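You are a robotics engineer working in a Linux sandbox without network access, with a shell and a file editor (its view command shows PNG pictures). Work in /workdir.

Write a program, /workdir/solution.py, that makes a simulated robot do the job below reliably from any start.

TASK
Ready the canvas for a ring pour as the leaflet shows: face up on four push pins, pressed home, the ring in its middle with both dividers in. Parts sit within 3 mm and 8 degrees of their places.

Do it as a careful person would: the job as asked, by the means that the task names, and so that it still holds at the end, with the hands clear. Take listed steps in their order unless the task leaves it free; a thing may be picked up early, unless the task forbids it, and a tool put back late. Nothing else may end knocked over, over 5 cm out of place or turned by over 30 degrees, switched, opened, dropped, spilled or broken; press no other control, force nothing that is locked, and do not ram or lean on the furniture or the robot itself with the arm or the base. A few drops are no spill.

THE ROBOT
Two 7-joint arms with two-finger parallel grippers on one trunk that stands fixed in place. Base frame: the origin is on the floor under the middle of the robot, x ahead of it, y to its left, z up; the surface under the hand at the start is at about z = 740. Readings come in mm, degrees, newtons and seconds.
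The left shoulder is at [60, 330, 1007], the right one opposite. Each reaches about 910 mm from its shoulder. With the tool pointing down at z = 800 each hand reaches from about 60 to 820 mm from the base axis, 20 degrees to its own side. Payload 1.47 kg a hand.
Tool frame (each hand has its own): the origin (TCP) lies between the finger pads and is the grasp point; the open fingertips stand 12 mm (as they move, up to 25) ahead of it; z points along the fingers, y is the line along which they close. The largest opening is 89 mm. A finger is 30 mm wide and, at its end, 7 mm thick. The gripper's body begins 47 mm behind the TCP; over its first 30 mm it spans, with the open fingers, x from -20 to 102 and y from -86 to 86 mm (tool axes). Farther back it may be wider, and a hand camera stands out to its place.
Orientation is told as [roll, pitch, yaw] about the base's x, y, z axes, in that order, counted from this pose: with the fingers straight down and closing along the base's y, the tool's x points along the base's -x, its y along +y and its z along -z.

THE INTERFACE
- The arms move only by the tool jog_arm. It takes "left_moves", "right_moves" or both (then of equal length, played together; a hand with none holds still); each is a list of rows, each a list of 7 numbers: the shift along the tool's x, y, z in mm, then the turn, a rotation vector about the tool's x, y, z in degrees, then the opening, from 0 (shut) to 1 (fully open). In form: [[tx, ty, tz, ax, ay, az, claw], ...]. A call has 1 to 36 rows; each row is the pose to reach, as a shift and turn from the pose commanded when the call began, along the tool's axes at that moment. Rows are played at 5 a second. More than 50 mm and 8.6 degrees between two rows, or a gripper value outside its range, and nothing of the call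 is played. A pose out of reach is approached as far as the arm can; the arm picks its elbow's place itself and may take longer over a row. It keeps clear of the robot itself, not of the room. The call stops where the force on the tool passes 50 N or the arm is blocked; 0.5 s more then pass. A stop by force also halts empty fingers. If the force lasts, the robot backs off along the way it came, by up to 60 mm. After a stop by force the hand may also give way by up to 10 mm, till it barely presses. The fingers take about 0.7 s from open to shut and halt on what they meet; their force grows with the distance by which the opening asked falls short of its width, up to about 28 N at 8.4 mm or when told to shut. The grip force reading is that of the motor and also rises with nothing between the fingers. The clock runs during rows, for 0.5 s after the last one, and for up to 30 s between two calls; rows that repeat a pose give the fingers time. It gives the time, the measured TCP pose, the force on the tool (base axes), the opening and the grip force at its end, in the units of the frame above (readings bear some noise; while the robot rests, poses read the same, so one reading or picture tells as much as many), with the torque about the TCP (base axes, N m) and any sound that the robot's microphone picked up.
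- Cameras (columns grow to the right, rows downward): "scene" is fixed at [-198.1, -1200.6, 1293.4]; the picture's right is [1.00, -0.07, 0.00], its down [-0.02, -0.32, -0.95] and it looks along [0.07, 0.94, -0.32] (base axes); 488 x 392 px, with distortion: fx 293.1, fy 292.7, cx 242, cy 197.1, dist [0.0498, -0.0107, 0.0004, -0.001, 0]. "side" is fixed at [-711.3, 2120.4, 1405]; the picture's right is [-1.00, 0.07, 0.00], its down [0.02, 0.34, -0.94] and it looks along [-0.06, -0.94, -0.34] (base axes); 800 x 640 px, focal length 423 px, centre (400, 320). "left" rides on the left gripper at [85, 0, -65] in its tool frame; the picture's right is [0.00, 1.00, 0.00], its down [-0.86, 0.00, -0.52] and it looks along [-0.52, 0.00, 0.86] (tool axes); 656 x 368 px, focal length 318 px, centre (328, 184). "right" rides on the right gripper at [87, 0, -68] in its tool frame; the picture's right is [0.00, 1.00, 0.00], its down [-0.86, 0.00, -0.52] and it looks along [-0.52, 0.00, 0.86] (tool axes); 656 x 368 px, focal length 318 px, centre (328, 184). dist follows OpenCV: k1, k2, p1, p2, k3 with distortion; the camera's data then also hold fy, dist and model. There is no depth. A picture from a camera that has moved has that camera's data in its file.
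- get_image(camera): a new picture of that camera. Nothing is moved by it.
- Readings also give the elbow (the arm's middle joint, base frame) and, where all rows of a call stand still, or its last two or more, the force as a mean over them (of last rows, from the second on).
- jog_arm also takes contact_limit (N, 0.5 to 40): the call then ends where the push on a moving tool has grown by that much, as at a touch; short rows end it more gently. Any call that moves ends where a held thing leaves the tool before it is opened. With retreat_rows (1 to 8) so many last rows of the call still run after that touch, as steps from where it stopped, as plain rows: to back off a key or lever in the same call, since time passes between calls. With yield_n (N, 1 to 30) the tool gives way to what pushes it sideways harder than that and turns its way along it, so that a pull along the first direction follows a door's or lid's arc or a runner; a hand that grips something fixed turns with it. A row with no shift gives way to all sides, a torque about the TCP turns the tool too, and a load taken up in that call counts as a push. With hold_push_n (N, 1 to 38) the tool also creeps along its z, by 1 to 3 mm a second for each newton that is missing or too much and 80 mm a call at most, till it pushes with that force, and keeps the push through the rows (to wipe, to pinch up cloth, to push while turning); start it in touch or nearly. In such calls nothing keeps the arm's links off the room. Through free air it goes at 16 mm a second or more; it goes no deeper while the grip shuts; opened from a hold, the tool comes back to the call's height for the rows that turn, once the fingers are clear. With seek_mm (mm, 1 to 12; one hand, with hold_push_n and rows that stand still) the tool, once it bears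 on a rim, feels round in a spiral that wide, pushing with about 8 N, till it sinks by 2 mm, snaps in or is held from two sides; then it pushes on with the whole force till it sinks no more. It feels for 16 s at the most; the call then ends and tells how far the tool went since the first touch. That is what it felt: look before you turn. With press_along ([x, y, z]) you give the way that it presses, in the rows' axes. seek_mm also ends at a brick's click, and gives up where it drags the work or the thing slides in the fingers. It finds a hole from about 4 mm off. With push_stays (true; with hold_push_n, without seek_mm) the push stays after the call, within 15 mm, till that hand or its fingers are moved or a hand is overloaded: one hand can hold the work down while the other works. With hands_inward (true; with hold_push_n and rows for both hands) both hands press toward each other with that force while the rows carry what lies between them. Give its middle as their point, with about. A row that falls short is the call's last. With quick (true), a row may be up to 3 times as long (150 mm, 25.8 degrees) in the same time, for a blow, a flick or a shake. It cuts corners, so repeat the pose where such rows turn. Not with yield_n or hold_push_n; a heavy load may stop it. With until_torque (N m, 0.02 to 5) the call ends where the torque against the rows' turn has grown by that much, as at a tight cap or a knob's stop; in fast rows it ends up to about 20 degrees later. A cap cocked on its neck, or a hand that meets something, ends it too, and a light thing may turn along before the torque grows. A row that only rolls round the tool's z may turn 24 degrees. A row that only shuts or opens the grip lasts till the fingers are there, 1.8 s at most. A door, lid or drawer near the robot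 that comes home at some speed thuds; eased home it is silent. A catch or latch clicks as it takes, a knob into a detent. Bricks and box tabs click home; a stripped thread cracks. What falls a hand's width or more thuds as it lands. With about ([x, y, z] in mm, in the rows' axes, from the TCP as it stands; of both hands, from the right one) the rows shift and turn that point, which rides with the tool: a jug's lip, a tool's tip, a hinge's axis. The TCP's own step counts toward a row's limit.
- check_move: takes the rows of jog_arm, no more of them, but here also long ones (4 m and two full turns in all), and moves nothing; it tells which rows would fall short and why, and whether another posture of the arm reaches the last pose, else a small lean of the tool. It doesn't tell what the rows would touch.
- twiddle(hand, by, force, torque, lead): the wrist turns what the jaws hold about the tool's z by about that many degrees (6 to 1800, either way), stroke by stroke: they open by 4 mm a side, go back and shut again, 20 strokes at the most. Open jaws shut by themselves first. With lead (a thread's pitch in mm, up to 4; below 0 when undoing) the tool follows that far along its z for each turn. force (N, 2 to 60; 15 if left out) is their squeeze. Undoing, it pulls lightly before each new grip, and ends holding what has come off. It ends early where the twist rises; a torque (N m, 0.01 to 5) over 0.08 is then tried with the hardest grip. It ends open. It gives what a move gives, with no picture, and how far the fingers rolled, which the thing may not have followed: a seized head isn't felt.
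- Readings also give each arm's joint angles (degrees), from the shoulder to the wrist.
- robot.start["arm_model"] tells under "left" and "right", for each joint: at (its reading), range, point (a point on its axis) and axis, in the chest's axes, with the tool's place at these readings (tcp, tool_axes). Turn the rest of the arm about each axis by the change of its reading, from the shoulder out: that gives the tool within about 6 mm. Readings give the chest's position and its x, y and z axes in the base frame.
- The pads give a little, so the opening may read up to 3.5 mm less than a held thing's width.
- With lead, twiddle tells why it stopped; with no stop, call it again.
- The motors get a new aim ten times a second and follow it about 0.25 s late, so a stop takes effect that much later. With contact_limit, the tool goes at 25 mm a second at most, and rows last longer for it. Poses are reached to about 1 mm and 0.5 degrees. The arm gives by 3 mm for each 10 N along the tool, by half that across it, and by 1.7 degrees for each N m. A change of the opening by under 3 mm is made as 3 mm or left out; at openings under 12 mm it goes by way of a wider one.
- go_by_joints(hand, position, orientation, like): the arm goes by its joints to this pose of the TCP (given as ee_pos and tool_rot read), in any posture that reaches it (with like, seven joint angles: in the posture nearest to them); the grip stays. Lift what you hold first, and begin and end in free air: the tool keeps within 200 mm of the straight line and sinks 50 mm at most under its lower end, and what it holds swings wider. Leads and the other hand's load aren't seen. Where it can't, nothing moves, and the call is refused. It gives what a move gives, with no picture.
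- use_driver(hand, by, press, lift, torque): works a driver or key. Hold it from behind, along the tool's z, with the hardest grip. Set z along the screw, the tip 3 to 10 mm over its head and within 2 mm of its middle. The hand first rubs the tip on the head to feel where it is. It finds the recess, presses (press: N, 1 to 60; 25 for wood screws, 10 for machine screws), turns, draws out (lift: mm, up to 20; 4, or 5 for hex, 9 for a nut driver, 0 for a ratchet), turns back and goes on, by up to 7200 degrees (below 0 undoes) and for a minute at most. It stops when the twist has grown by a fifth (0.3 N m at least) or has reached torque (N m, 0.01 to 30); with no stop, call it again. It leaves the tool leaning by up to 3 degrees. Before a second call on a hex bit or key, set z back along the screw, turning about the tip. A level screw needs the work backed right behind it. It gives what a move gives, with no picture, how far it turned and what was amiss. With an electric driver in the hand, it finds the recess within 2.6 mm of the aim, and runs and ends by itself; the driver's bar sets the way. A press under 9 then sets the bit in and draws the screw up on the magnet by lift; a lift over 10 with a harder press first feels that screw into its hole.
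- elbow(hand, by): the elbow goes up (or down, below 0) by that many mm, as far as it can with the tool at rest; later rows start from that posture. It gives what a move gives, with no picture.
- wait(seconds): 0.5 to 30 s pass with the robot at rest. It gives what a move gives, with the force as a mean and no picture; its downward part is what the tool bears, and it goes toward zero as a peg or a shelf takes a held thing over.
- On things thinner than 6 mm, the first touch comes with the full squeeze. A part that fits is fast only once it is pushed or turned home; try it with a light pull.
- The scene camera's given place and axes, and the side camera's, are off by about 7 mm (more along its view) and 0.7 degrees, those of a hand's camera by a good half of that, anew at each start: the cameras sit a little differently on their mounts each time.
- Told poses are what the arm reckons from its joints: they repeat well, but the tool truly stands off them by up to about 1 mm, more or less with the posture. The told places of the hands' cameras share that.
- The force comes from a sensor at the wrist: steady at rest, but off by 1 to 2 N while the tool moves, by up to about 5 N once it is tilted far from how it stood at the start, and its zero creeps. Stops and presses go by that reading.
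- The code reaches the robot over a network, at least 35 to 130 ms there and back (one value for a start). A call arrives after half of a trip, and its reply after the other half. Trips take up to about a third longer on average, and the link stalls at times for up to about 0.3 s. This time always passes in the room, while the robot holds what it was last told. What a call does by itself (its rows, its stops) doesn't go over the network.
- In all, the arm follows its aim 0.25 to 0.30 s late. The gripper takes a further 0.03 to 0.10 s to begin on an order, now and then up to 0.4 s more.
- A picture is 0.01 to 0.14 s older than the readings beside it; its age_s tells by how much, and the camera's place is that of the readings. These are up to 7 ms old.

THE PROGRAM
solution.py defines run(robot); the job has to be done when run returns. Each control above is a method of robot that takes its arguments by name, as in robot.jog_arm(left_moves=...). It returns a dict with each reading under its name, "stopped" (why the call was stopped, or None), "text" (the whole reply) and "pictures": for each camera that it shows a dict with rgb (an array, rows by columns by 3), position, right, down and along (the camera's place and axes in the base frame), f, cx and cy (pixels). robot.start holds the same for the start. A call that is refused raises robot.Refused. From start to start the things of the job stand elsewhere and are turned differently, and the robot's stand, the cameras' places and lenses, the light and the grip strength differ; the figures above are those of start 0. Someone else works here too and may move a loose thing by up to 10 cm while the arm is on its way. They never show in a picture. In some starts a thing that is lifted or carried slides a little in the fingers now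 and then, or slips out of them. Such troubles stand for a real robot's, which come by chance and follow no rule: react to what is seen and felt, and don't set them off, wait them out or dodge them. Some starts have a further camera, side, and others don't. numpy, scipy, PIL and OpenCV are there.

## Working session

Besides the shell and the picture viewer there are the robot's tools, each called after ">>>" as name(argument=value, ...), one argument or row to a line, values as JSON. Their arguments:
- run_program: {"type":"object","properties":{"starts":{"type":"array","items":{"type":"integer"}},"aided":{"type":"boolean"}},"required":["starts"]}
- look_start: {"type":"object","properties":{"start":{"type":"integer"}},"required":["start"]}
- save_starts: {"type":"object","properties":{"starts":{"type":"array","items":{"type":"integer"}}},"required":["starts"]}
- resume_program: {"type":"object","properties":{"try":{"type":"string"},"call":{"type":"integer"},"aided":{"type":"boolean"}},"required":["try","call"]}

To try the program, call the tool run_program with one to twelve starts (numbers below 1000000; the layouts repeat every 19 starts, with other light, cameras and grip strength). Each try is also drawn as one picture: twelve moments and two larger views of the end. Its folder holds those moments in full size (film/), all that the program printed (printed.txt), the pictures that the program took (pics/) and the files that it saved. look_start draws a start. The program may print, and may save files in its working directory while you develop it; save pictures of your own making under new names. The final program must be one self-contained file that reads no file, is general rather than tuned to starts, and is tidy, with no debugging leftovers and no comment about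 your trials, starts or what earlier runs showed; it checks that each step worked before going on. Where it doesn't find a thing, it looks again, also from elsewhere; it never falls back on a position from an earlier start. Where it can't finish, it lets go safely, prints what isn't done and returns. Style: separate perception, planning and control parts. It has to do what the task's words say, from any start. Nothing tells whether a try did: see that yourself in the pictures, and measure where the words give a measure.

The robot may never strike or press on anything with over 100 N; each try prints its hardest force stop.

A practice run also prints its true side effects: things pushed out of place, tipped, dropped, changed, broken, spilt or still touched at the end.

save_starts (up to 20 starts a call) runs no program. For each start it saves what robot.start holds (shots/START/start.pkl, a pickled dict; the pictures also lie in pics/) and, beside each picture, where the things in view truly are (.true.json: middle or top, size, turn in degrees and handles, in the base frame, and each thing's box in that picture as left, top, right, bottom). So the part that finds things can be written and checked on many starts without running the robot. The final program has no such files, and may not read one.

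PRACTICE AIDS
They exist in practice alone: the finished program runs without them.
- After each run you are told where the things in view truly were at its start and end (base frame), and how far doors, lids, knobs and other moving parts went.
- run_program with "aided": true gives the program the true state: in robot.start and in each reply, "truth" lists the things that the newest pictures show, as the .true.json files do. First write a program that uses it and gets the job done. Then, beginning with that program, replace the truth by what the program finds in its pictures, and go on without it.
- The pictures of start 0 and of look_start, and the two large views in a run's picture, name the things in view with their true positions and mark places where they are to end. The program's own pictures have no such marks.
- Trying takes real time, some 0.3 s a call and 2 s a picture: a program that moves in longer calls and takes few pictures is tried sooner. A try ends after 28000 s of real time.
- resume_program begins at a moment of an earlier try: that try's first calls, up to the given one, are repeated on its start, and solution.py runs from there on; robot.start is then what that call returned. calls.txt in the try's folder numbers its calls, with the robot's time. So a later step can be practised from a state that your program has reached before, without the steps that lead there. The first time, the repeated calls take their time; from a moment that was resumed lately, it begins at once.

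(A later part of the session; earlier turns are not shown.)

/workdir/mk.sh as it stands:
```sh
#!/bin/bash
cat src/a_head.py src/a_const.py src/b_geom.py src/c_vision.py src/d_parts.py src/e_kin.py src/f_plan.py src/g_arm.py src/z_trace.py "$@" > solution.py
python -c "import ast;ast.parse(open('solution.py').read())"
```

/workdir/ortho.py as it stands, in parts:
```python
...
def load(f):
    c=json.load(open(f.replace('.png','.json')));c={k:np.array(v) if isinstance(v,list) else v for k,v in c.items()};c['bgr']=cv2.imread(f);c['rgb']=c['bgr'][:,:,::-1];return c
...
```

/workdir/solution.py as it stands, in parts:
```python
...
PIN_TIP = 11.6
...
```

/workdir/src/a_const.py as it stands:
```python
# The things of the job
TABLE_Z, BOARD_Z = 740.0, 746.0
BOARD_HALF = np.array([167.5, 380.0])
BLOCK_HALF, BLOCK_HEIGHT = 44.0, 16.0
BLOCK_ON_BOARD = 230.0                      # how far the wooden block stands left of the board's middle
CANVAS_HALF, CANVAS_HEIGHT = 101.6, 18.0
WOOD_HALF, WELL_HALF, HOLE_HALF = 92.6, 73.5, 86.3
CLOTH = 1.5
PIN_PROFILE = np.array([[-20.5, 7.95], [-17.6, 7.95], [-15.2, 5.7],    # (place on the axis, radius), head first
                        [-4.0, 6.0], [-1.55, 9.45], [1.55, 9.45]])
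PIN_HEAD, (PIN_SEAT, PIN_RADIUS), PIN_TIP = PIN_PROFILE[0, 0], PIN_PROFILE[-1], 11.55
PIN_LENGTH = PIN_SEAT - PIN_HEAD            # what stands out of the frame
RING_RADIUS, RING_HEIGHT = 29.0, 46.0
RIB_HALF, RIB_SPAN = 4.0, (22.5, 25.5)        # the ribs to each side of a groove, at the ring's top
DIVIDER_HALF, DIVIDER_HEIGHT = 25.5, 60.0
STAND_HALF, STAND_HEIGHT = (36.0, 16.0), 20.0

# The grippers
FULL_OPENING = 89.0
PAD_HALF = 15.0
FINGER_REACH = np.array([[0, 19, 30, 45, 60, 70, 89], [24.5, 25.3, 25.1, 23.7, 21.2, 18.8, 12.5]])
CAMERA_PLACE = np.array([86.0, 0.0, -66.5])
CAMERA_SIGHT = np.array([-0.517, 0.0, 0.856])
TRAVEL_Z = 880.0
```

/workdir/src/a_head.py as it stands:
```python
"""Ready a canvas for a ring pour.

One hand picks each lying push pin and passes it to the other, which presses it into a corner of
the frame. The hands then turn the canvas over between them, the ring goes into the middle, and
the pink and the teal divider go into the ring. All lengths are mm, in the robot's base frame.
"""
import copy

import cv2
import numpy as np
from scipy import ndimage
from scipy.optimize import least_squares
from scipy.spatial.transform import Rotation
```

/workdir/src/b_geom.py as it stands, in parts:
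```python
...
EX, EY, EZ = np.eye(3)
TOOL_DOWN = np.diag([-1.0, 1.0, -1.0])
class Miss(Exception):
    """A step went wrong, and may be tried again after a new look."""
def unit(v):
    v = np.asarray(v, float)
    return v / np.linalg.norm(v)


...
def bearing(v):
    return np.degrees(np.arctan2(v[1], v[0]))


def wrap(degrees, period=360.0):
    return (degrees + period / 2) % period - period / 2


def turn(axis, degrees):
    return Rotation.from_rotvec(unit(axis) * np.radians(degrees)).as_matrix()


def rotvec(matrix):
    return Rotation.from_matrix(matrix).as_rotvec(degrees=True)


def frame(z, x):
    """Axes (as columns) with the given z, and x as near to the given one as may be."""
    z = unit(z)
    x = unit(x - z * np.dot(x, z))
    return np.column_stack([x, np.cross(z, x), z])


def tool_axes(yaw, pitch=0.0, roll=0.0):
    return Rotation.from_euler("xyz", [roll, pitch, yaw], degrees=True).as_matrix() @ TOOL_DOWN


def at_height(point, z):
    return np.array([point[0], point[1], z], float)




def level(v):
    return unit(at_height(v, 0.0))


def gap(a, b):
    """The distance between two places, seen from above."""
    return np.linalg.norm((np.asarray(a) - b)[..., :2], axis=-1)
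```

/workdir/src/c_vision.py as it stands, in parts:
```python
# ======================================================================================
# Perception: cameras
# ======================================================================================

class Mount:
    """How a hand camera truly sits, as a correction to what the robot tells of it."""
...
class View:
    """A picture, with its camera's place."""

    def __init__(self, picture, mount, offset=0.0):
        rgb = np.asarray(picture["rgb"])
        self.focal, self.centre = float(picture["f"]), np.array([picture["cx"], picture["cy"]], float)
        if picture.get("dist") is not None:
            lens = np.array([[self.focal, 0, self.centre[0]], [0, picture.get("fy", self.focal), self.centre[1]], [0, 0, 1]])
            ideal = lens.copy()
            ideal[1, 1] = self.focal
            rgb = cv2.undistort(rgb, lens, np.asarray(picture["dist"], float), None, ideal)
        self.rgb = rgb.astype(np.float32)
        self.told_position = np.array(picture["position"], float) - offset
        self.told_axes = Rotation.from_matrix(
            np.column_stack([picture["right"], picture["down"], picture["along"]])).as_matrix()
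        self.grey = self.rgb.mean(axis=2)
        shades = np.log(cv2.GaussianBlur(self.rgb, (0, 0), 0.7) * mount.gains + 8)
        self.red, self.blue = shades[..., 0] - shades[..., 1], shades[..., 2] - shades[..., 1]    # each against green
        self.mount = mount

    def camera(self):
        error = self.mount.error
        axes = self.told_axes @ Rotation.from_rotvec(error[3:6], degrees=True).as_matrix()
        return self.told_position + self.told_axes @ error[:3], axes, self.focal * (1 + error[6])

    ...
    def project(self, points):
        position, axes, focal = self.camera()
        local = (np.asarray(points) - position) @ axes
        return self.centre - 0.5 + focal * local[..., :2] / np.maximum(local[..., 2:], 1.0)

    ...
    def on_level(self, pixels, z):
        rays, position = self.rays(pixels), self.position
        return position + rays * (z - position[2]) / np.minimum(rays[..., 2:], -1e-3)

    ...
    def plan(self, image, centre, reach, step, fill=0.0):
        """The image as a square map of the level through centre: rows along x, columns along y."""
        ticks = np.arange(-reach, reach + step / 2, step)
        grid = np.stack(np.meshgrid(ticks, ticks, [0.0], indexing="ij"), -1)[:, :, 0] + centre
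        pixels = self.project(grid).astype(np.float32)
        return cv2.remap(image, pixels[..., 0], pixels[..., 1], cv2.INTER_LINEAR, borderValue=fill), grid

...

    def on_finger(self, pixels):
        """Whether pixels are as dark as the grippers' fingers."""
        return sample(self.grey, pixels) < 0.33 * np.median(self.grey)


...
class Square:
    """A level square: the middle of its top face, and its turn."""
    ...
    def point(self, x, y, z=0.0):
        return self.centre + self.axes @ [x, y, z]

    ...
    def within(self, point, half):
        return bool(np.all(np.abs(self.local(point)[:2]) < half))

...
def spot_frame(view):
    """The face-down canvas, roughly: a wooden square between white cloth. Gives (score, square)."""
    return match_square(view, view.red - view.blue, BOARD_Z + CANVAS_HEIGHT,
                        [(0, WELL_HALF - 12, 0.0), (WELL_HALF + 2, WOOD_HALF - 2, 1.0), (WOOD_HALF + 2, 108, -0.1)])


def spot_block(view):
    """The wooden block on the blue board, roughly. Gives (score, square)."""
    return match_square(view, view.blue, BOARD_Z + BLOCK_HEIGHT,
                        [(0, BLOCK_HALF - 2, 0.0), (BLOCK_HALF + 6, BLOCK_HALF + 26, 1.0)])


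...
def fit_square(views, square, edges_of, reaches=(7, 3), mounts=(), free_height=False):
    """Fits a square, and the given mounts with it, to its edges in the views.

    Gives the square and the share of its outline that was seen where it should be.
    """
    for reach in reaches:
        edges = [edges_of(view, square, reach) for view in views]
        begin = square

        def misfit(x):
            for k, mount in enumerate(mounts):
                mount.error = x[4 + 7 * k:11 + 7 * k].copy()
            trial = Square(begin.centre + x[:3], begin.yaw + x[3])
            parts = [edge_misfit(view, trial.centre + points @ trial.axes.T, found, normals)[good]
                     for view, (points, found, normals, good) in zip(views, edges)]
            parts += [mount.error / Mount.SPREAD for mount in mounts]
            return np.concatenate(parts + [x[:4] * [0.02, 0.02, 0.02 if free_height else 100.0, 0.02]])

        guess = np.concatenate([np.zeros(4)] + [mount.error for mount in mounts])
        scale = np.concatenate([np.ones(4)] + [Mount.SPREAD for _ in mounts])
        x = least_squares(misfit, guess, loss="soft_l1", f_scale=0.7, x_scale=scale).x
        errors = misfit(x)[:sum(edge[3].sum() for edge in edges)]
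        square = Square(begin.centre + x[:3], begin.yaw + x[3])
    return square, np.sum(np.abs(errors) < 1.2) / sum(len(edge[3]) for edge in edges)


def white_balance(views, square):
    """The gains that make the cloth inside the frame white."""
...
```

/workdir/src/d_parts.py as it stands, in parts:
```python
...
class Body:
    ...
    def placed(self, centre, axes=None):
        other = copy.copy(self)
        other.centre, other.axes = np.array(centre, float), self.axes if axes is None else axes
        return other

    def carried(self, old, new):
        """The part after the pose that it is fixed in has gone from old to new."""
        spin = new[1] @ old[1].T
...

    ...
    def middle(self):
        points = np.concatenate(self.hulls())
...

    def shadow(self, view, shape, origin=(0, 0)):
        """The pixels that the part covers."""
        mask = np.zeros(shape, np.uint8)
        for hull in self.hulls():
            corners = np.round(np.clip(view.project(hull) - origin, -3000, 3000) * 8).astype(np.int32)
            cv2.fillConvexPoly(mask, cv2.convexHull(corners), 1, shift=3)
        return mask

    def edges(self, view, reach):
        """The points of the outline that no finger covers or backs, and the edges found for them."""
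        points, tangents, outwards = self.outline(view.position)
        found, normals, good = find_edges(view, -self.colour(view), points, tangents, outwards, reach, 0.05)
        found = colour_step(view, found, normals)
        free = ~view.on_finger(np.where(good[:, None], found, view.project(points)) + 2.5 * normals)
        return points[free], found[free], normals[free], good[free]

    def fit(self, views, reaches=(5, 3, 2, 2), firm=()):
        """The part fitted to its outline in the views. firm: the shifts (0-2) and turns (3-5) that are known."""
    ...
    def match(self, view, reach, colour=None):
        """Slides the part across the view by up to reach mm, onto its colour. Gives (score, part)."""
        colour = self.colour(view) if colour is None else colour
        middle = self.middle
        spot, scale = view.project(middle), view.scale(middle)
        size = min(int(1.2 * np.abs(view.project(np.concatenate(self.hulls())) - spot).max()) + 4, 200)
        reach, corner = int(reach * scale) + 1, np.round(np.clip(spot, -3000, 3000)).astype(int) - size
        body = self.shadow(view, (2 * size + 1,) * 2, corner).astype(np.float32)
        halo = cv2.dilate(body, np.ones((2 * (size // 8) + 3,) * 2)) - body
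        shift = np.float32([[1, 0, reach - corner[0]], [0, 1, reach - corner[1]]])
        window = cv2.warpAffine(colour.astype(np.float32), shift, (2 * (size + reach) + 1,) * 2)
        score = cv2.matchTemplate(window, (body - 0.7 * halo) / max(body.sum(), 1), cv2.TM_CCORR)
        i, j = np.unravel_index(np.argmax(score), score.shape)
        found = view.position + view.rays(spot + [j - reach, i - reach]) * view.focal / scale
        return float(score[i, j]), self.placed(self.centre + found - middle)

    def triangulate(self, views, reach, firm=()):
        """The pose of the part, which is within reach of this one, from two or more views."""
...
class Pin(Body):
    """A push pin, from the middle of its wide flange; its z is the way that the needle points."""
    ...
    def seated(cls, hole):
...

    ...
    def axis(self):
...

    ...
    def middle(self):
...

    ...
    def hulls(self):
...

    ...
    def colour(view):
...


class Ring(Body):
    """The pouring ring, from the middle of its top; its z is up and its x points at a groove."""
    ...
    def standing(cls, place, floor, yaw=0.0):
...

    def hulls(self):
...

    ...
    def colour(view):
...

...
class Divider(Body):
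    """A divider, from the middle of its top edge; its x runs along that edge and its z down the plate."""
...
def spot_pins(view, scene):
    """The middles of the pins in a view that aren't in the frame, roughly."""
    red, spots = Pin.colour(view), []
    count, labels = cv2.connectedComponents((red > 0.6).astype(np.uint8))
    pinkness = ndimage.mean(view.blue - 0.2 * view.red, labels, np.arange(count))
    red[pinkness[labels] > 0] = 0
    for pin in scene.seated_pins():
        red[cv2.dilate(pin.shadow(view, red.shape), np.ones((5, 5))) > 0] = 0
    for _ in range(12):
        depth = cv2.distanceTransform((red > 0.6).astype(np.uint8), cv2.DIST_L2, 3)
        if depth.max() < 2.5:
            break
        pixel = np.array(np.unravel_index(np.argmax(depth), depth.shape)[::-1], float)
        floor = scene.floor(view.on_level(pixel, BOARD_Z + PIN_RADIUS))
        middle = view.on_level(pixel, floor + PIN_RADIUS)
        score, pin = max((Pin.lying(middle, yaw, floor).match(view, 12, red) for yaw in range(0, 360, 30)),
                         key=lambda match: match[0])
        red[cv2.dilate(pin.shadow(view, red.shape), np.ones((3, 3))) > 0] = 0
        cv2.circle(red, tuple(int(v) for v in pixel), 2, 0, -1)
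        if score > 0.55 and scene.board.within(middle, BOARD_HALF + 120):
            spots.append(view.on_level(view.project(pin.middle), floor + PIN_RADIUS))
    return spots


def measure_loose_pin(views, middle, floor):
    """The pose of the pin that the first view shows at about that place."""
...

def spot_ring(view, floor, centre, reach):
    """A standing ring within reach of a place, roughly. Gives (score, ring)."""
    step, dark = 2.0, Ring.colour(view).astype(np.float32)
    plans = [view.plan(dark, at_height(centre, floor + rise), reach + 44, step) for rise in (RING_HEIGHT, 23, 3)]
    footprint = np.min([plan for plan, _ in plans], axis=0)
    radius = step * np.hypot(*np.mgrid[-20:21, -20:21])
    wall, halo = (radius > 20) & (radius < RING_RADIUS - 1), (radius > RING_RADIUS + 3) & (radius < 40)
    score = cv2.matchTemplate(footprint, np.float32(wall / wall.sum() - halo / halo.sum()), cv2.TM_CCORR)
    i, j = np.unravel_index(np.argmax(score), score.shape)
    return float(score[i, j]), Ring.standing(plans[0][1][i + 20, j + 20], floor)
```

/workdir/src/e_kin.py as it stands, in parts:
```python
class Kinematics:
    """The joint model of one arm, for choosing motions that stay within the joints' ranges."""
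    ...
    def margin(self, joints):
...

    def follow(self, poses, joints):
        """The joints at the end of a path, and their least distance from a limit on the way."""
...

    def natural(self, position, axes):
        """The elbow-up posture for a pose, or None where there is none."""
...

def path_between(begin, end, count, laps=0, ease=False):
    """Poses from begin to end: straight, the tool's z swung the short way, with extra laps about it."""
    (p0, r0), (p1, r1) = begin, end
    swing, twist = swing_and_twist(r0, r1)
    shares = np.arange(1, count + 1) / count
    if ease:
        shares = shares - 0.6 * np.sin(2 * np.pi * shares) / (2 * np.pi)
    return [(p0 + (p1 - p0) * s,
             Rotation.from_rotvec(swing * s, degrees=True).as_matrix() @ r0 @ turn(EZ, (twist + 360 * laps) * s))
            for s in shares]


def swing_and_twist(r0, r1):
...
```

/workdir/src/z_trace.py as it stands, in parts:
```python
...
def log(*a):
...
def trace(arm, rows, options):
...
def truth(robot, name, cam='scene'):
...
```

```bash
cd /workdir && python - <<'E'
s=open('src/a_const.py').read()
s=s.replace("BLOCK_HALF, BLOCK_HEIGHT = 44.0, 16.0","BLOCK_HALF, BLOCK_HEIGHT = 42.0, 12.0").replace("(36.0, 16.0), 20.0","(35.5, 16.0), 16.0")
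s=s.replace("RIB_HALF, RIB_SPAN = 4.0, (22.5, 25.5)","RIB_HALF, RIB_SPAN = 4.0, (22.0, 25.0)").replace("RING_RADIUS, RING_HEIGHT = 29.0, 46.0","RING_RADIUS, RING_HEIGHT = 28.9, 46.0")
open('src/a_const.py','w').write(s)
s=open('src/c_vision.py').read()
s=s.replace('''        begin = square

        def misfit(x):
            for k, mount''','''        begin, loose = square, np.array([1.0, 1.0, free_height])

        def misfit(x):
            for k, mount''').replace("Square(begin.centre + x[:3], begin.yaw + x[3])","Square(begin.centre + x[:3] * loose, begin.yaw + x[3])").replace("[x[:4] * [0.02, 0.02, 0.02 if free_height else 100.0, 0.02]]","[0.02 * x[:4]]")
s=s.replace('''    """A picture, with its camera's place."""

    def __init__(self, picture, mount, offset=0.0):''','''    """A picture, with its camera's place and the corners of the gripper's parts that stand before it."""

    def __init__(self, picture, mount, offset=0.0, fingers=()):''').replace("        self.mount = mount\n","        self.mount, self.fingers = mount, fingers\n")
s=s.replace('''    def on_finger(self''','''    def cover(self, hulls, shape, origin=(0, 0)):
        """The pixels that convex solids cover."""
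        mask = np.zeros(shape, np.uint8)
        for hull in hulls:
            corners = np.round(np.clip(self.project(hull) - origin, -3000, 3000) * 8).astype(np.int32)
            cv2.fillConvexPoly(mask, cv2.convexHull(corners), 1, shift=3)
        return mask

    def on_finger(self''')
open('src/c_vision.py','w').write(s)
s=open('src/d_parts.py').read()
a=s.index('    def shadow(');b=s.index('    def edges(');s=s[:a]+s[b:]
s=s.replace("self.shadow(view, (2 * size + 1,) * 2, corner)","view.cover(self.hulls(), (2 * size + 1,) * 2, corner)").replace("pin.shadow(view, red.shape)","view.cover(pin.hulls(), red.shape)")
a=s.index('def spot_ring')
s=s[:a]+'''def spot_ring(view, surface, half):
    """A ring that stands on a level surface of that half size, roughly. Gives (score, ring)."""
    step, dark = 2.0, Ring.colour(view).astype(np.float32)
    dark[cv2.dilate(view.cover(view.fingers, dark.shape), np.ones((15, 15))) > 0] = 0
    plans = [view.plan(dark, surface.centre + rise * EZ, np.max(half) + 40, step) for rise in (RING_HEIGHT, 23, 3)]
    footprint, places = np.min([plan for plan, _ in plans], axis=0), plans[0][1][20:-20, 20:-20]
    radius = step * np.hypot(*np.mgrid[-20:21, -20:21])
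    wall, halo = (radius > 20) & (radius < RING_RADIUS - 1), (radius > RING_RADIUS + 3) & (radius < 40)
    score = cv2.matchTemplate(footprint, np.float32(wall / wall.sum() - halo / halo.sum()), cv2.TM_CCORR)
    score[np.any(np.abs(surface.local(places)[..., :2]) > half, axis=-1)] = 0
    i, j = np.unravel_index(np.argmax(score), score.shape)
    return float(score[i, j]), Ring.standing(places[i, j], surface.centre[2])


def spot_divider(view, name, board):
    """A divider that stands on the board, roughly, or None."""
    plate = Divider(name, board.centre, frame(-EZ, board.axes[:, 0]), DIVIDER_HEIGHT - STAND_HEIGHT)
    count, labels, stats, middles = cv2.connectedComponentsWithStats((plate.colour(view) > 0.6).astype(np.uint8))
    pinkness = ndimage.mean(view.blue - 0.2 * view.red, labels, np.arange(count))
    found = []
    for label in range(1, count):
        place = view.on_level(middles[label], BOARD_Z + DIVIDER_HEIGHT - plate.bare / 2)
        if stats[label, cv2.CC_STAT_AREA] > 25 and pinkness[label] > 0 and board.within(place, BOARD_HALF):
            guess = plate.placed(at_height(place, BOARD_Z + DIVIDER_HEIGHT)).match(view, 15)[1]
            top = view.on_level(view.project(guess.centre), BOARD_Z + DIVIDER_HEIGHT)
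            found.append(plate.placed(top).fit([view], (4, 2), firm=(2, 3, 4)))
    return max((plate for plate in found if plate.support > 0.3), key=lambda plate: plate.support, default=None)


class Scene:
    """What is known of the things on the board."""

    CORNERS = ((1, 1), (-1, 1), (1, -1), (-1, -1))

    def __init__(self, canvas, block):
        self.canvas, self.block = canvas, block
        self.board = Square(block.point(0, -BLOCK_ON_BOARD, -BLOCK_HEIGHT), canvas.yaw)
        self.face_up = False
        self.filled = []     # the corners of the frame that have their pin
        self.loose = []      # the other pins
        self.ring = None
        self.dividers = {}
        self.stands = []

    def hole(self, corner):
        return self.canvas.point(corner[0] * HOLE_HALF, corner[1] * HOLE_HALF)

    def seated_pins(self):
        return [] if self.face_up else [Pin.seated(self.hole(corner)) for corner in self.filled]

    def floor(self, place):
        """The level on which a thing lies at that place."""
        if self.canvas.within(place, WELL_HALF) and not self.face_up:
            return BOARD_Z + CLOTH
        for square, half in [(self.canvas, CANVAS_HALF), (self.block, BLOCK_HALF), (self.board, BOARD_HALF)]:
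            if square.within(place, half):
                return square.centre[2]
        return TABLE_Z

    def obstacles(self, but=()):
        """Points on all that a hand may hit; the space beyond the board, where the leaflet leans, counts too."""
        y, z = np.meshgrid(np.arange(-400, 401, 12.0), np.arange(0, 271, 12.0))
        beyond = np.stack([BOARD_HALF[0] + 12 + 0.45 * z, y, z], -1).reshape(-1, 3)
        clouds = [self.board.centre + beyond @ self.board.axes.T, self.block.top(BLOCK_HALF)]
        clouds += [stand.top(STAND_HALF) for stand in self.stands]
        if self.canvas not in but:
            clouds.append(self.canvas.top(CANVAS_HALF, -1.0 if self.face_up else WELL_HALF - 3))
        parts = [*self.loose, *self.seated_pins(), *self.dividers.values(), self.ring]
        return np.concatenate(clouds + [part.surface() for part in parts if part is not None and part not in but])


'''
open('src/d_parts.py','w').write(s)
s=open('src/e_kin.py').read()
s='''# ======================================================================================
# Planning: the arms' reach
# ======================================================================================

'''+s.replace('''

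def path_between''','''
    def room(self, position, axes):
        """How many degrees the elbow-up posture for a pose keeps from the joints' limits."""
        joints = self.natural(position, axes)
        return -360.0 if joints is None else self.margin(joints)


def path_between''')
open('src/e_kin.py','w').write(s)
E
cat > src/f_plan.py <<'E'
# ======================================================================================
# Planning: views and grips
# ======================================================================================

def finger_reach(opening):
    """How far the fingertips stand ahead of the TCP."""
    return float(np.interp(opening, *FINGER_REACH))


def gripper_boxes(opening):
    """The gripper as boxes in the tool frame, each by two opposite corners; the fingers come first."""
    inner, tip = opening / 2, finger_reach(opening)
    finger = np.array([[[-PAD_HALF, inner, tip - 38], [PAD_HALF, inner + 7, tip]],
                       [[-8, inner, tip - 50], [8, inner + 12, tip - 9]],
                       [[-16, inner, -47], [16, inner + 30, tip - 35]],
                       [[-20, inner, -75], [20, min(inner + 51, 86), -28]]])
    rest = [[[-37, -52, -220], [37, 52, -47]], [[20, -25, -110], [110, 25, -55]]]
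    return np.concatenate([finger, np.sort(finger * [1, -1, 1], axis=1), rest])


def box_corners(pose, boxes):
    return [pose[0] + np.stack(np.meshgrid(*box.T), -1).reshape(-1, 3) @ pose[1].T for box in boxes]


def clearance(pose, opening, points):
    """The least distance between the gripper and the points."""
    local = (points - pose[0]) @ pose[1]
    local = local[np.abs(local).max(1) < 260][:, None]
    boxes = gripper_boxes(opening)
    outside = np.maximum(np.maximum(boxes[:, 0] - local, local - boxes[:, 1]), 0)
    return float(np.linalg.norm(outside, axis=-1).min(initial=100.0))


def camera_pose(target, distance, axes):
    """The tool pose at which the hand's camera looks straight at the target."""
    return np.asarray(target) - axes @ (CAMERA_PLACE + distance * CAMERA_SIGHT), axes


def plan_views(kinematics, scene, target, distance, pitch, count=2):
    """Poses from which to look at a place from well apart directions."""
    points, options = scene.obstacles(), []
    for yaw in range(0, 360, 30):
        for lean, farther in ((pitch, 0), (pitch - 15, 15), (pitch - 15, 70)):
            pose = camera_pose(target, distance + farther, tool_axes(yaw, lean))
            room = kinematics.room(*pose)
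            if room > 6 and clearance(pose, FULL_OPENING, points) > 12:
                options.append((min(room, 25) - farther / 3 - abs(yaw - 180) / 30, yaw, pose))
                break
    chosen = []
    for _, yaw, pose in sorted(options, key=lambda option: -option[0]):
        if len(chosen) < count and all(abs(wrap(yaw - other)) >= 90 for other, _ in chosen):
            chosen.append((yaw, pose))
    if len(chosen) < count:
        raise Miss("there is no room to look")
    return [pose for _, pose in chosen]


@dataclass
class Grip:
    """A grip from above: where the hand goes with what opening, and the width that it then meets."""

    pose: tuple
    opening: float
    width: float
    cost: float = 0.0


def best_grip(grips, kinematics, points, least=1.5):
    """The cheapest of the grips that keep clear of the points and are in reach, or None."""
    rated = []
    for grip in grips:
        clear = min(clearance(grip.pose, opening, points) for opening in (grip.opening, grip.width))
        if clear >= least:
            rated.append((grip.cost - min(clear, 5.0), grip))
    for _, grip in sorted(rated, key=lambda entry: entry[0]):
        if kinematics.room(*grip.pose) > 6:
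            return grip
    return None


def grip_height(pin, opening):
    """The TCP's height at which the fingertips stay just above what the pin lies on."""
    return min(hull[:, 2].min() for hull in pin.hulls()[3:]) + 2.0 + finger_reach(opening)


def passing_grips(pin):
    """Grips on the wide flange that leave the head standing out, on the side away from the camera."""
    if abs(pin.axis[2] - 0.08) > 0.15:
        return []
    way = level(pin.axis)
    return [Grip((at_height(pin.centre + (PAD_HALF - inside) * way, grip_height(pin, 2 * PIN_RADIUS)), frame(-EZ, way)),
                 opening, 2 * PIN_RADIUS, 0.4 * abs(inside - 5) + 0.2 * (30 - opening))
            for inside in (5.0, 7.0, 9.0) for opening in (30.0, 27.0, 24.0)]


def shifting_grips(pin):
    """Any grips by which a pin can be taken out of a tight spot: by its sides, or from tip to head."""
    if abs(pin.axis[2]) > 0.8:
        height = pin.middle[2] - 4 + finger_reach(2 * PIN_RADIUS)
        return [Grip((at_height(pin.centre, height), tool_axes(yaw)), 30.0, 2 * PIN_RADIUS) for yaw in range(0, 360, 30)]
    grips, height, length = [], grip_height(pin, 2 * PIN_RADIUS), PIN_TIP - PIN_HEAD
    for way in (level(pin.axis), -level(pin.axis)):
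        for skew in (0, -15, 15):
            axes = frame(-EZ, turn(EZ, skew) @ way)
            grips += [Grip((at_height(pin.along(along), height), axes), opening, 2 * PIN_RADIUS,
                           0.1 * abs(along + 6) + 0.1 * abs(skew) + 0.2 * (32 - opening))
                      for along in (-28, -22, -12, -6, 0, 6, 11) for opening in (32.0, 28.0, 24.0 + abs(skew) / 4)]
        across = np.cross(EZ, way)
        grips += [Grip((at_height(pin.along((PIN_TIP + PIN_HEAD) / 2) + aside * across, height), frame(-EZ, across)),
                       length + spare, length, 3.0 + 0.1 * abs(aside) + 0.2 * (10 - spare))
                  for aside in (-11, -8, 0, 8, 11) for spare in (10.0, 5.0)]
    return grips


def free_place(scene, near, but=()):
    """A place on the board that is well clear of everything, near the given one."""
    places = scene.board.top(BOARD_HALF - 45)[::7]
    distances = cKDTree(scene.obstacles(but)[:, :2]).query(places[:, :2])[0]
    distances[[scene.canvas.within(place, CANVAS_HALF) for place in places]] = 0
    return places[np.argmax(np.minimum(distances, 55) - 0.03 * gap(places, near))]


E
python - <<'E'
s=open('/workdir/src/a_head.py').read()
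s=s.replace("import copy\n","import copy\nfrom dataclasses import dataclass\n").replace("from scipy.spatial.transform","from scipy.spatial import cKDTree\nfrom scipy.spatial.transform")
open('/workdir/src/a_head.py','w').write(s)
E
cat > src/g_arm.py <<'E'
# ======================================================================================
# Control: an arm
# ======================================================================================

class Arm:
    """One arm: moves to poses given in the base frame, and keeps its latest readings."""

    MAX_ROWS = 36
    HOME = (np.zeros(3), np.eye(3))

    def __init__(self, robot, name):
        self.robot, self.name = robot, name
        self.side = 1.0 if name == "left" else -1.0
        self.kinematics = Kinematics(robot.start, name)
        self.reply = robot.start
        self.mount = Mount()
        self.offset = np.zeros(3)    # where this arm reckons things to be, less where they are
        self.load = None             # the part in the fingers, in the tool frame
        self.opening = min(self.width, FULL_OPENING)
        self.resync()

    def reading(self, key):
        return np.array(self.reply[f"{self.name}_{key}"], float)

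    @property
    def position(self):
        return self.reading("ee_pos") - self.offset

    @property
    def axes(self):
        roll, pitch, yaw = self.reading("tool_rot")
        return tool_axes(yaw, pitch, roll)

    @property
    def pose(self):
        return self.position, self.axes

    @property
    def joints(self):
        return self.reading("joint angles")

    @property
    def force(self):
        return self.reading("ft_force")

    @property
    def width(self):
        return float(self.reading("grip_width"))

    @property
    def held(self):
        return self.load.carried(self.HOME, self.pose)

    def take(self, part):
        self.load = part.carried(self.pose, self.HOME)

    def pose_for(self, centre, axes):
        """The tool pose that gives the held part this pose."""
        tool = axes @ self.load.axes.T
        return centre - tool @ self.load.centre, tool

    def resync(self):
        """Counts further moves from where the tool is, which takes out what it lags behind its aim."""
        self.aim = self.pose

    def play(self, poses, **options):
        """Runs through poses, one a row; a third entry of a pose is its opening. Tells if it was stopped."""
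        while poses:
            origin, axes = self.aim
            rows = []
            for pose in poses[:self.MAX_ROWS]:
                spin = rotvec(axes.T @ pose[1])
                if np.linalg.norm(spin) > 150:
                    break
                if len(pose) > 2:
                    self.opening = pose[2]
                claw = float(np.clip(self.opening / FULL_OPENING, 0, 1))
                rows.append([float(v) for v in (*(axes.T @ (pose[0] - origin)), *spin, claw)])
            self.reply = self.robot.jog_arm(**{f"{self.name}_moves": rows}, **options)
            trace(self, rows, options)
            if self.reply["stopped"]:
                self.resync()
                return True
            self.aim, poses = tuple(poses[len(rows) - 1][:2]), poses[len(rows):]
        return False

    def route(self, position, axes, speed, spin):
        """The rows to a pose, turning the wrist the way round that its range allows."""
        goal = (np.asarray(position, float), axes)
        swing, twist = swing_and_twist(self.aim[1], axes)
        laps = 0
        if np.linalg.norm(swing) + abs(twist) > 5:
            ends = {n: self.kinematics.follow(path_between(self.aim, goal, 12, n), self.joints)[0][6]
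                    for n in (0, -int(np.sign(twist)))}
            laps = min(ends, key=lambda n: abs(ends[n]))
        angle = np.hypot(np.linalg.norm(swing), twist + 360 * laps)
        seconds = max(np.linalg.norm(goal[0] - self.aim[0]) / speed, angle / spin)
        return path_between(self.aim, goal, max(1, int(np.ceil(seconds * 5))), laps, ease=True)

    def move(self, position, axes=None, opening=None, speed=145.0, spin=25.0):
        """A move through free air; speed in mm/s, spin in degrees/s."""
        if opening is not None:
            self.opening = opening
        if self.play(self.route(position, self.aim[1] if axes is None else axes, speed, spin)):
            raise Miss(f"the {self.name} hand was stopped on its way")
        if np.linalg.norm(self.position - self.aim[0]) > 8 or np.linalg.norm(rotvec(self.axes.T @ self.aim[1])) > 4:
            self.resync()
            raise Miss(f"the {self.name} hand didn't reach its aim")

    def shift(self, by, **options):
        self.move(self.aim[0] + by, **options)

    def rise(self, z=TRAVEL_Z, speed=100.0):
        if self.aim[0][2] < z - 3:
            self.move(at_height(self.aim[0], z), speed=speed)

    def travel(self, position, axes, height=TRAVEL_Z, **options):
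        """Goes up to a safe height, across, and down to a pose."""
        self.rise(height)
        if position[2] < height - 3:
            self.move(at_height(position, height), axes, **options)
        self.move(position, axes, **options)

    def approach(self, position, axes, way, stages=(14.0, 6.0, 0.0)):
        """Comes up to a pose along a direction in stages, each of which makes good the last one's error."""
        for distance in stages:
            self.resync()
            self.move(position - distance * way, axes, speed=60.0)
        self.resync()

    def touch(self, by, limit, speed=10.0):
        """Goes along a shift until the push has grown by limit. Tells whether it touched."""
        count = max(1, int(np.ceil(np.linalg.norm(by) / speed * 5)))
        return self.play(path_between(self.aim, (self.aim[0] + by, self.aim[1]), count), contact_limit=limit)

    def press(self, force, seconds):
        """Pushes along the tool with that force."""
        self.play([self.aim] * int(seconds * 5), hold_push_n=force)
        self.resync()

    def grip(self, opening):
        """Opens or shuts the fingers, and gives their width."""
        self.opening = opening
        self.play([self.aim] * 4)
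        return self.width

    def grips(self, width):
        return self.opening < width - 1 and width - 5.0 < self.width < width + 2.0

    def release(self, opening):
        self.load = None
        self.grip(opening)

    def rest(self, seconds=0.5):
        """Waits, and gives the mean force on the tool."""
        self.reply = self.robot.wait(seconds=seconds)
        trace(self, [], {"rest": seconds})
        return self.force

    def unwind(self, position, axes):
        """Goes to a high pose in the elbow-up posture, whatever posture the arm has now."""
        like = self.kinematics.natural(position, axes)
        if like is None or np.abs(self.kinematics.follow(path_between(self.aim, (position, axes), 12), self.joints)[0] - like).max() < 35:
            return self.move(position, axes)
        self.rise(position[2] - 60)
        angles = Rotation.from_matrix(axes @ TOOL_DOWN).as_euler("xyz", degrees=True)
        try:
            self.reply = self.robot.go_by_joints(hand=self.name, position=(position + self.offset).tolist(),
                                                 orientation=angles.tolist(), like=like.tolist())
            trace(self, [], {"unwind": np.round(like)})
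            self.resync()
        except self.robot.Refused as why:
            log("refused", why)
            self.move(position, axes)

    def view(self):
        """A picture from the hand's camera, once the arm has come to rest."""
        self.rest()
        picture = self.robot.get_image(camera=self.name)["pictures"][self.name]
        return View(picture, self.mount, self.offset, box_corners(self.pose, gripper_boxes(self.width)[[0, 1, 2, 4, 5, 6]]))

    def look(self, position, axes):
        self.move(position, axes)
        return self.view()


E
cat > src/h_job.py <<'E'
# ======================================================================================
# Control: the job
# ======================================================================================

class Job:
    """The steps of the leaflet, each with its checks."""

    def __init__(self, robot):
        self.left, self.right = self.arms = Arm(robot, "left"), Arm(robot, "right")
        self.scene = None

    # ---- Looking ---------------------------------------------------------------------

    def overview(self, arm, centre, aside):
        """A picture from straight above a place to the arm's own side of centre."""
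        arm.rise()
        arm.opening = FULL_OPENING
        arm.unwind(*camera_pose([max(centre[0] + 20, 440), centre[1] + arm.side * aside, BOARD_Z], 430, tool_axes(180, 31)))
        return arm.view()

    def overviews(self, arm):
        """Pictures of the board from above, from one place after another."""
        for aside in (170, 290, 50, -120):
            if aside < 100:
                self.park(self.other(arm))
            yield self.overview(arm, self.scene.board.centre, aside)

    def other(self, arm):
        return self.right if arm is self.left else self.left

    def park(self, arm, centre=None):
        centre = self.scene.board.centre if centre is None else centre
        place = np.array([380.0, centre[1] + arm.side * 430, 1060.0])
        if np.linalg.norm(arm.aim[0] - place) > 20:
            arm.rise()
            arm.unwind(place, tool_axes(180, 10))

    def survey(self):
        """Finds the canvas, measures on it how each hand's camera sits, and finds what stands round it."""
        for arm in self.arms:
            arm.rise(1100)
        for aside in (200, 300, 120):
            score, rough = max((spot_frame(self.overview(arm, (420, 0), aside)) for arm in self.arms), key=lambda m: m[0])
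            if score > 0.65:
                break
        else:
            raise Miss("the canvas wasn't found")
        own = []
        for arm in self.arms:
            self.park(self.other(arm), rough.centre)
            views = [arm.look(*camera_pose(rough.centre, 280, tool_axes(yaw * arm.side, pitch, roll * arm.side)))
                     for yaw, pitch, roll in ((40, 10, 0), (100, 0, 0), (180, 28, 0), (270, 10, 0), (180, 20, 25))]
            square, share = fit_square(views, rough, frame_edges, (9, 4, 3), [arm.mount], free_height=True)
            log("calibrated", arm.name, square.centre, square.yaw, share, arm.mount.error)
            if share < 0.5:
                raise Miss("the canvas couldn't be measured")
            arm.mount.gains = white_balance(views, square)
            own.append(square)
        canvas = Square(at_height((own[0].centre + own[1].centre) / 2, rough.centre[2]), (own[0].yaw + own[1].yaw) / 2)
        for arm, square in zip(self.arms, own):
            arm.offset += square.centre - canvas.centre
            arm.resync()
        pickle.dump([(a.offset,a.mount.error,a.mount.gains) for a in self.arms]+[canvas.centre,canvas.yaw],open('cal.pkl','wb')) # DEBUG
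        self.park(self.right, canvas.centre)
        for aside in (230, 130, 330):
            view = self.overview(self.left, canvas.centre, aside)
            score, block = spot_block(view)
            if score > 0.8:
                break
        else:
            raise Miss("the board's block wasn't found")
        self.scene = scene = Scene(canvas, fit_square([view], block, block_edges)[0])
        log("block", score, scene.block.centre, scene.block.yaw)
        for view in self.overviews(self.right):
            score, ring = spot_ring(view, scene.board, BOARD_HALF)
            log("ring", score, ring.centre)
            scene.ring = scene.ring or (ring if score > 0.45 else None)
            for name in ("pink", "teal"):
                plate = scene.dividers.get(name) or spot_divider(view, name, scene.board)
                if plate:
                    log(name, plate.centre, plate.support)
                    scene.dividers[name] = plate
            if scene.ring and len(scene.dividers) == 2:
                break
        scene.stands = [Square(at_height(plate.centre, BOARD_Z + STAND_HEIGHT), bearing(plate.axes[:, 0]))
                        for plate in scene.dividers.values()]

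    def track_frame(self, views):
        """Brings the place of the face-down canvas up to date. Tells whether the views show it."""
        scene = self.scene
        square, share = fit_square(views, scene.canvas, frame_edges, (10, 4, 3))
        if share < 0.2:
            score, rough = spot_frame(views[0])
            if score < 0.65:
                return False
            rough.yaw = scene.canvas.yaw + wrap(rough.yaw - scene.canvas.yaw, 90)
            square, share = fit_square(views, rough, frame_edges, (10, 4, 3))
        log("frame", square.centre, square.yaw, share)
        if share >= 0.2:
            scene.canvas = square
        return share >= 0.2

    def measure_held(self, arm, views):
        """Measures anew how a part sits in the fingers, in which it may have slid or turned."""
        part = arm.held
        best = part.triangulate(views, 8)
        for angle in (-12, 12, -25, 25, -40, 40):
            if best.support > 0.6:
                break
            spin = turn(arm.axes[:, 1], angle)
            turned = part.placed(part.middle + spin @ (part.centre - part.middle), spin @ part.axes)
            best = max(best, turned.triangulate(views, 14), key=lambda fit: fit.support)
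        old = arm.load
        if best.support < 0.35:
            log("held? ", best.support)
            raise Miss(f"what the {arm.name} hand holds wasn't seen")
        arm.take(best)
        log("held", arm.name, arm.load.centre, arm.load.axes[:, 2], "change", arm.load.centre - old.centre, rotvec(arm.load.axes @ old.axes.T), round(best.support, 2))

    # ---- The pins --------------------------------------------------------------------

    def find_pin(self):
        """The loose pin that lies most freely, measured from close by."""
        scene, arm = self.scene, self.left
        for view in self.overviews(arm):
            self.track_frame([view])
            spots = spot_pins(view, scene)
            if spots:
                break
        else:
            raise Miss("no loose pin was found")
        log("spots", spots)
        scene.loose = []
        fixed = cKDTree(scene.obstacles()[:, :2])
        spot = max(spots, key=lambda a: min([fixed.query(a[:2])[0], 40] + [gap(a, b) - 12 for b in spots if b is not a]))
        return self.study_pin(spot)

    def study_pin(self, spot):
        """Measures the pin at a place, and with it its neighbours and the block."""
        scene, arm = self.scene, self.left
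        self.park(self.right)
        arm.rise()
        views = [arm.look(*pose) for pose in plan_views(arm.kinematics, scene, spot, 190, 15)]
        near = sorted((place for place in spot_pins(views[0], scene) if gap(place, spot) < 75), key=lambda p: gap(p, spot))
        scene.loose = [measure_loose_pin(views, place, scene.floor(place)) for place in near]
        for pin in scene.loose: log("pin", pin.centre, pin.axis, round(pin.support, 2))
        if not near or scene.loose[0].support < 0.4:
            raise Miss("a pin is no longer where it was seen")
        block, share = fit_square(views, scene.block, block_edges, (5, 3))
        log("block", block.centre, block.yaw, share)
        if share > 0.4:
            scene.block = block
        return scene.loose[0]

    def pick_pin(self, pin, grip):
        """Takes a pin in the left hand, after a last look from just above it."""
        arm = self.left
        position, axes = grip.pose
        arm.travel(position + 40 * EZ, axes, opening=FULL_OPENING if False else 45.0)
        view = arm.view()
        score, seen = pin.match(view, 12)
        log("last look", score, seen.centre - pin.centre)
        if score < 0.5 or np.linalg.norm(seen.centre - pin.centre) > 3.5:
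            raise Miss("a pin has been moved")
        arm.opening = grip.opening
        arm.approach(position + 22 * EZ, axes, -EZ, (8.0, 0.0))
        arm.touch(position - arm.position, 4.0, speed=15.0)
        if arm.position[2] > position[2] + 5:
            raise Miss("a finger came down on something")
        arm.grip(0.0)
        if not arm.grips(grip.width) and not arm.grips(2 * PIN_PROFILE[0, 1]):
            raise Miss("the fingers missed a pin")
        arm.take(pin.placed(pin.centre - axes[:, 1] * ((pin.middle - arm.position) @ axes[:, 1]) * (grip.width < 25)))
        self.scene.loose.remove(pin)

    def lay_pin(self, arm):
        """Lays the held pin on a free part of the board, pointing away from the robot. Gives the place."""
        scene, pin = self.scene, arm.held
        place = free_place(scene, scene.board.point(30, 230 * arm.side))
        way = level(place - arm.kinematics.points[0])
        along = pin.axis @ arm.axes
        if abs(along[2]) > 0.7:
            axes = tool_axes(bearing(way) + 180, -45)
        else:
            axes = tool_axes(bearing(way) + 180 + np.degrees(np.arctan2(along[1], along[0])))
            if arm.kinematics.room(at_height(place, TRAVEL_Z), axes) < 10:
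                axes = turn(EZ, 90) @ axes
        surface = arm.load.surface() @ axes.T
        lowest = min(surface[:, 2].min(), min(box[:, 2].min() for box in box_corners((0.0, axes), gripper_boxes(arm.width))))
        position = at_height(place - surface.mean(0), place[2] - lowest)
        arm.travel(position + 10 * EZ, axes)
        arm.touch(-14 * EZ, 3.0)
        arm.shift(0.5 * EZ)
        arm.release(arm.width + 14)
        arm.rise()
        return place + PIN_RADIUS * EZ

    def fetch_pin(self):
        """Brings a pin into the left hand, head free; one in a tight spot is first laid elsewhere."""
        arm, pin = self.left, self.find_pin()
        for _ in range(3):
            points = self.scene.obstacles(but=[pin])
            grip = best_grip(passing_grips(pin), arm.kinematics, points)
            if grip:
                log("passing grip", grip.opening, grip.cost)
                return self.pick_pin(pin, grip)
            grip = best_grip(shifting_grips(pin), arm.kinematics, points, least=0.3)
            if grip is None:
                break
            log("shifting grip", grip.opening, grip.width, grip.cost, (grip.pose[0] - pin.centre) @ pin.axes)
            self.pick_pin(pin, grip)
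            pin = self.study_pin(self.lay_pin(arm))
        raise Miss("there is no room to grip a pin")

    def pass_pin(self):
        """The right hand takes the pin by its head, low over the hollow of the frame."""
        giver, taker = self.left, self.right
        slant, under = unit([0, 1, -1]), unit([0, -1, -1])
        giver.take(Pin(giver.held.centre, frame(giver.held.axis, giver.axes[:, 2])))
        giver.travel(*giver.pose_for(self.scene.canvas.point(0, 0, 75), frame(slant, under)), height=860)
        ahead = finger_reach(2 * PIN_RADIUS)
        taker.travel(giver.held.along(PIN_HEAD - ahead - 25), frame(slant, under), height=930, opening=32.0)
        self.measure_held(giver, [giver.view(), taker.view()])
        pin = giver.held
        axes = frame(pin.axis, under)
        pads = np.concatenate(box_corners(giver.pose, gripper_boxes(giver.width)[[0, 4]]))
        depth = min(13.0, ((pads - pin.along(PIN_HEAD)) @ pin.axis).min() - 1.5)
        log("depth", depth)
        if depth < 5.0 or pin.axis @ slant < 0.8:
            raise Miss("the pin has slid in the fingers")
        taker.approach(pin.along(PIN_HEAD - ahead - 3), axes, pin.axis, (12.0, 5.0, 0.0))
        taker.touch(pin.along(PIN_HEAD - ahead + depth) - taker.position, 4.0, speed=15.0)
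        taker.grip(0.0)
        if not taker.grips(2 * PIN_PROFILE[0, 1]):
            raise Miss("the right hand missed the pin's head")
        taker.take(Pin(pin.centre, frame(pin.axis, under)))
        giver.release(36.0)
        giver.shift(-50 * giver.axes[:, 2], speed=80.0)

    def insert_pin(self, corner):
        """Brings the needle into a corner's hole under both cameras' eyes, and presses the pin home."""
        scene, arm, watcher = self.scene, self.right, self.left

        def over_hole(height, aside=(0, 0)):
            return arm.pose_for(scene.hole(corner) + [*aside, height + PIN_TIP], frame(-EZ, -EY))

        watch = camera_pose(scene.hole(corner) + 25 * EZ, 215, tool_axes(-90, -38))
        watcher.travel(*watch, opening=FULL_OPENING)
        arm.travel(*over_hole(14), height=845)
        for aside in ((0, 0), (0, 0), (2, 0), (-2, 0), (0, 2), (0, -2)):
            views = [arm.view(), watcher.view()]
            hole = scene.hole(corner)
            if not self.track_frame(views) or gap(hole, scene.hole(corner)) > 15:
                raise Miss("the canvas has been moved")
            self.measure_held(arm, views)
            arm.take(Pin(arm.held.centre, frame(arm.held.axis, arm.axes[:, 0])))
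            if arm.load.axis[2] < 0.85:
                raise Miss("the pin has turned in the fingers")
            arm.approach(*over_hole(2.5, aside), -EZ, (7.0, 3.0, 0.0))
            log("tip off", arm.held.along(PIN_TIP) - scene.hole(corner))
            arm.touch(-22 * EZ, 12.0)
            depth = scene.hole(corner)[2] - arm.held.along(PIN_TIP)[2]
            log("depth", depth, arm.force)
            if depth > 2.5:
                break
            arm.move(*over_hole(14), speed=40.0)
        else:
            raise Miss("the needle didn't find its hole")
        for _ in range(3):
            arm.press(36.0, 3.0)
            log("pressed", scene.hole(corner)[2] - arm.held.along(PIN_TIP)[2], arm.force)
        arm.release(32.0)
        scene.filled.append(corner)
        arm.shift(45 * EZ, speed=60.0)
        views = [arm.view(), watcher.view()]
        self.track_frame(views)
        pin = Pin.seated(scene.hole(corner)).triangulate(views, 8)
        log("seated", pin.along(PIN_SEAT) - scene.hole(corner), pin.axis, pin.support)
        truth(arm.robot, "pin", "right")

    def make_safe(self):
        for arm in self.arms:
            if arm.load is None:
                arm.grip(max(arm.width, min(arm.width + 12, FULL_OPENING)) if arm.opening < arm.width - 1 or arm.width < 3 else arm.width)
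                arm.shift(-40 * arm.axes[:, 2], speed=60.0)
        for arm in self.arms:
            if arm.load is not None:
                self.park(self.other(arm))
                if arm.width > 8:
                    self.lay_pin(arm)
                arm.load = None

    def set_pins(self):
        scene = self.scene
        for _ in range(8):
            empty = [corner for corner in scene.CORNERS if corner not in scene.filled]
            if not empty:
                return
            try:
                self.fetch_pin()
                self.pass_pin()
                self.insert_pin(empty[0])
            except Miss as miss:
                log("MISS", miss); print("MISS", miss)
                self.make_safe()


E
cat > x1.py <<'E'
def run(robot):
    job=Job(robot)
    job.survey()
    job.set_pins()
    pickle.dump(job.scene,open('scene.pkl','wb')) if False else None
    for a in job.arms: job.park(a)
E
./mk.sh src/h_job.py x1.py
```

```text
(no output)
```

>>> run_program(
  starts=[0],
  aided=true,
)

```text
start 0: the program crashed; ended at 316 s after 173 calls; force stops 1, the hardest at 50 N; side effects: none; picture: runs/007_start0/film.png
truly, at the start (base frame, mm): primed canvas middle [422.0, -10.0, 755.0], turned -90.0 degrees; pouring ring middle [287.0, -213.0, 769.0], turned 61.0 degrees; pink divider middle [463.0, -200.0, 776.0], turned 0.0 degrees; teal divider middle [463.0, -270.0, 776.0], turned 0.0 degrees; push pin middle [330.0, 211.0, 755.0], turned -171.0 degrees; push pin middle [494.0, 264.0, 755.0], turned 45.0 degrees; push pin middle [484.0, 211.0, 755.0], turned -32.0 degrees; push pin middle [390.0, 345.0, 755.0], turned 27.0 degrees; canvas work board middle [400.0, -10.0, 751.0], turned -90.0 degrees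; leaflet middle [697.0, 4.0, 873.0], turned -96.0 degrees
truly, at the end (base frame, mm): primed canvas middle [431.0, -3.0, 755.0], turned -90.0 degrees; pouring ring middle [287.0, -213.0, 769.0], turned 61.0 degrees; pink divider middle [463.0, -200.0, 776.0], turned 0.0 degrees; teal divider middle [463.0, -270.0, 776.0], turned 0.0 degrees; push pin middle [330.0, 211.0, 755.0], turned -171.0 degrees; push pin middle [345.0, 84.0, 774.0], turned 100.0 degrees; push pin middle [484.0, 211.0, 755.0], turned -32.0 degrees; push pin middle [518.0, 84.0, 775.0], turned 100.0 degrees; canvas work board middle [400.0, -10.0, 751.0], turned -90.0 degrees; leaflet middle [697.0, 4.0, 873.0], turned -96.0 degrees
truly, parts that move: teal mailer left inner wall turns from 90 (shut) to 0 (open) degrees: 0 at the start, 0 to 0 on the way, 0 at the end; teal mailer left wall top turns from 90 (shut) to 0 (open) degrees: 0 at the start, 0 to 0 on the way, 0 at the end; teal mailer left outer wall turns from 90 (shut) to 0 (open) degrees: -0 at the start, -0 to -0 on the way, -0 at the end
MISS the right hand was stopped on its way
MISS the right hand didn't reach its aim
MISS the left hand didn't reach its aim
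Traceback (most recent call last):
  File "solution.py", line 1416, in set_pins
    self.fetch_pin()
    ~~~~~~~~~~~~~~^^
  File "solution.py", line 1316, in fetch_pin
    arm, pin = self.left, self.find_pin()
                          ~~~~~~~~~~~~~^^
  File "solution.py", line 1241, in find_pin
    for view in self.overviews(arm):
                ~~~~~~~~~~~~~~^^^^^
  File "solution.py", line 1142, in overviews
    yield self.overview(arm, self.scene.board.centre, aside)
          ~~~~~~~~~~~~~^^^^^^^^^^^^^^^^^^^^^^^^^^^^^^^^^^^^^
  File "solution.py", line 1134, in overview
    arm.unwind(*camera_pose([max(centre[0] + 20, 440), centre[1] + arm.side * aside, BOARD_Z], 430, tool_axes(180, 31)))
    ~~~~~~~~~~^^^^^^^^^^^^^^^^^^^^^^^^^^^^^^^^^^^^^^^^^^^^^^^^^^^^^^^^^^^^^^^^^^^^^^^^^^^^^^^^^^^^^^^^^^^^^^^^^^^^^^^^^^
  File "solution.py", line 1080, in unwind
    return self.move(position, axes)
           ~~~~~~~~~^^^^^^^^^^^^^^^^
  File "solution.py", line 1024, in move
    raise Miss(f"the {self.name} hand didn't reach its aim")
<run_path>.Miss: the left hand didn't reach its aim

During handling of the above exception, another exception occurred:

Traceback (most recent call last):
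  File "solution.py", line 1427, in run
    job.set_pins()
    ~~~~~~~~~~~~^^
  File "solution.py", line 1421, in set_pins
    self.make_safe()
    ~~~~~~~~~~~~~~^^
  File "solution.py", line 1401, in make_safe
    arm.shift(-40 * arm.axes[:, 2], speed=60.0)
    ~~~~~~~~~^^^^^^^^^^^^^^^^^^^^^^^^^^^^^^^^^^
  File "solution.py", line 1027, in shift
    self.move(self.aim[0] + by, **options)
    ~~~~~~~~~^^^^^^^^^^^^^^^^^^^^^^^^^^^^^
  File "solution.py", line 1024, in move
    raise Miss(f"the {self.name} hand didn't reach its aim")
<run_path>.Miss: the left hand didn't reach its aim
```

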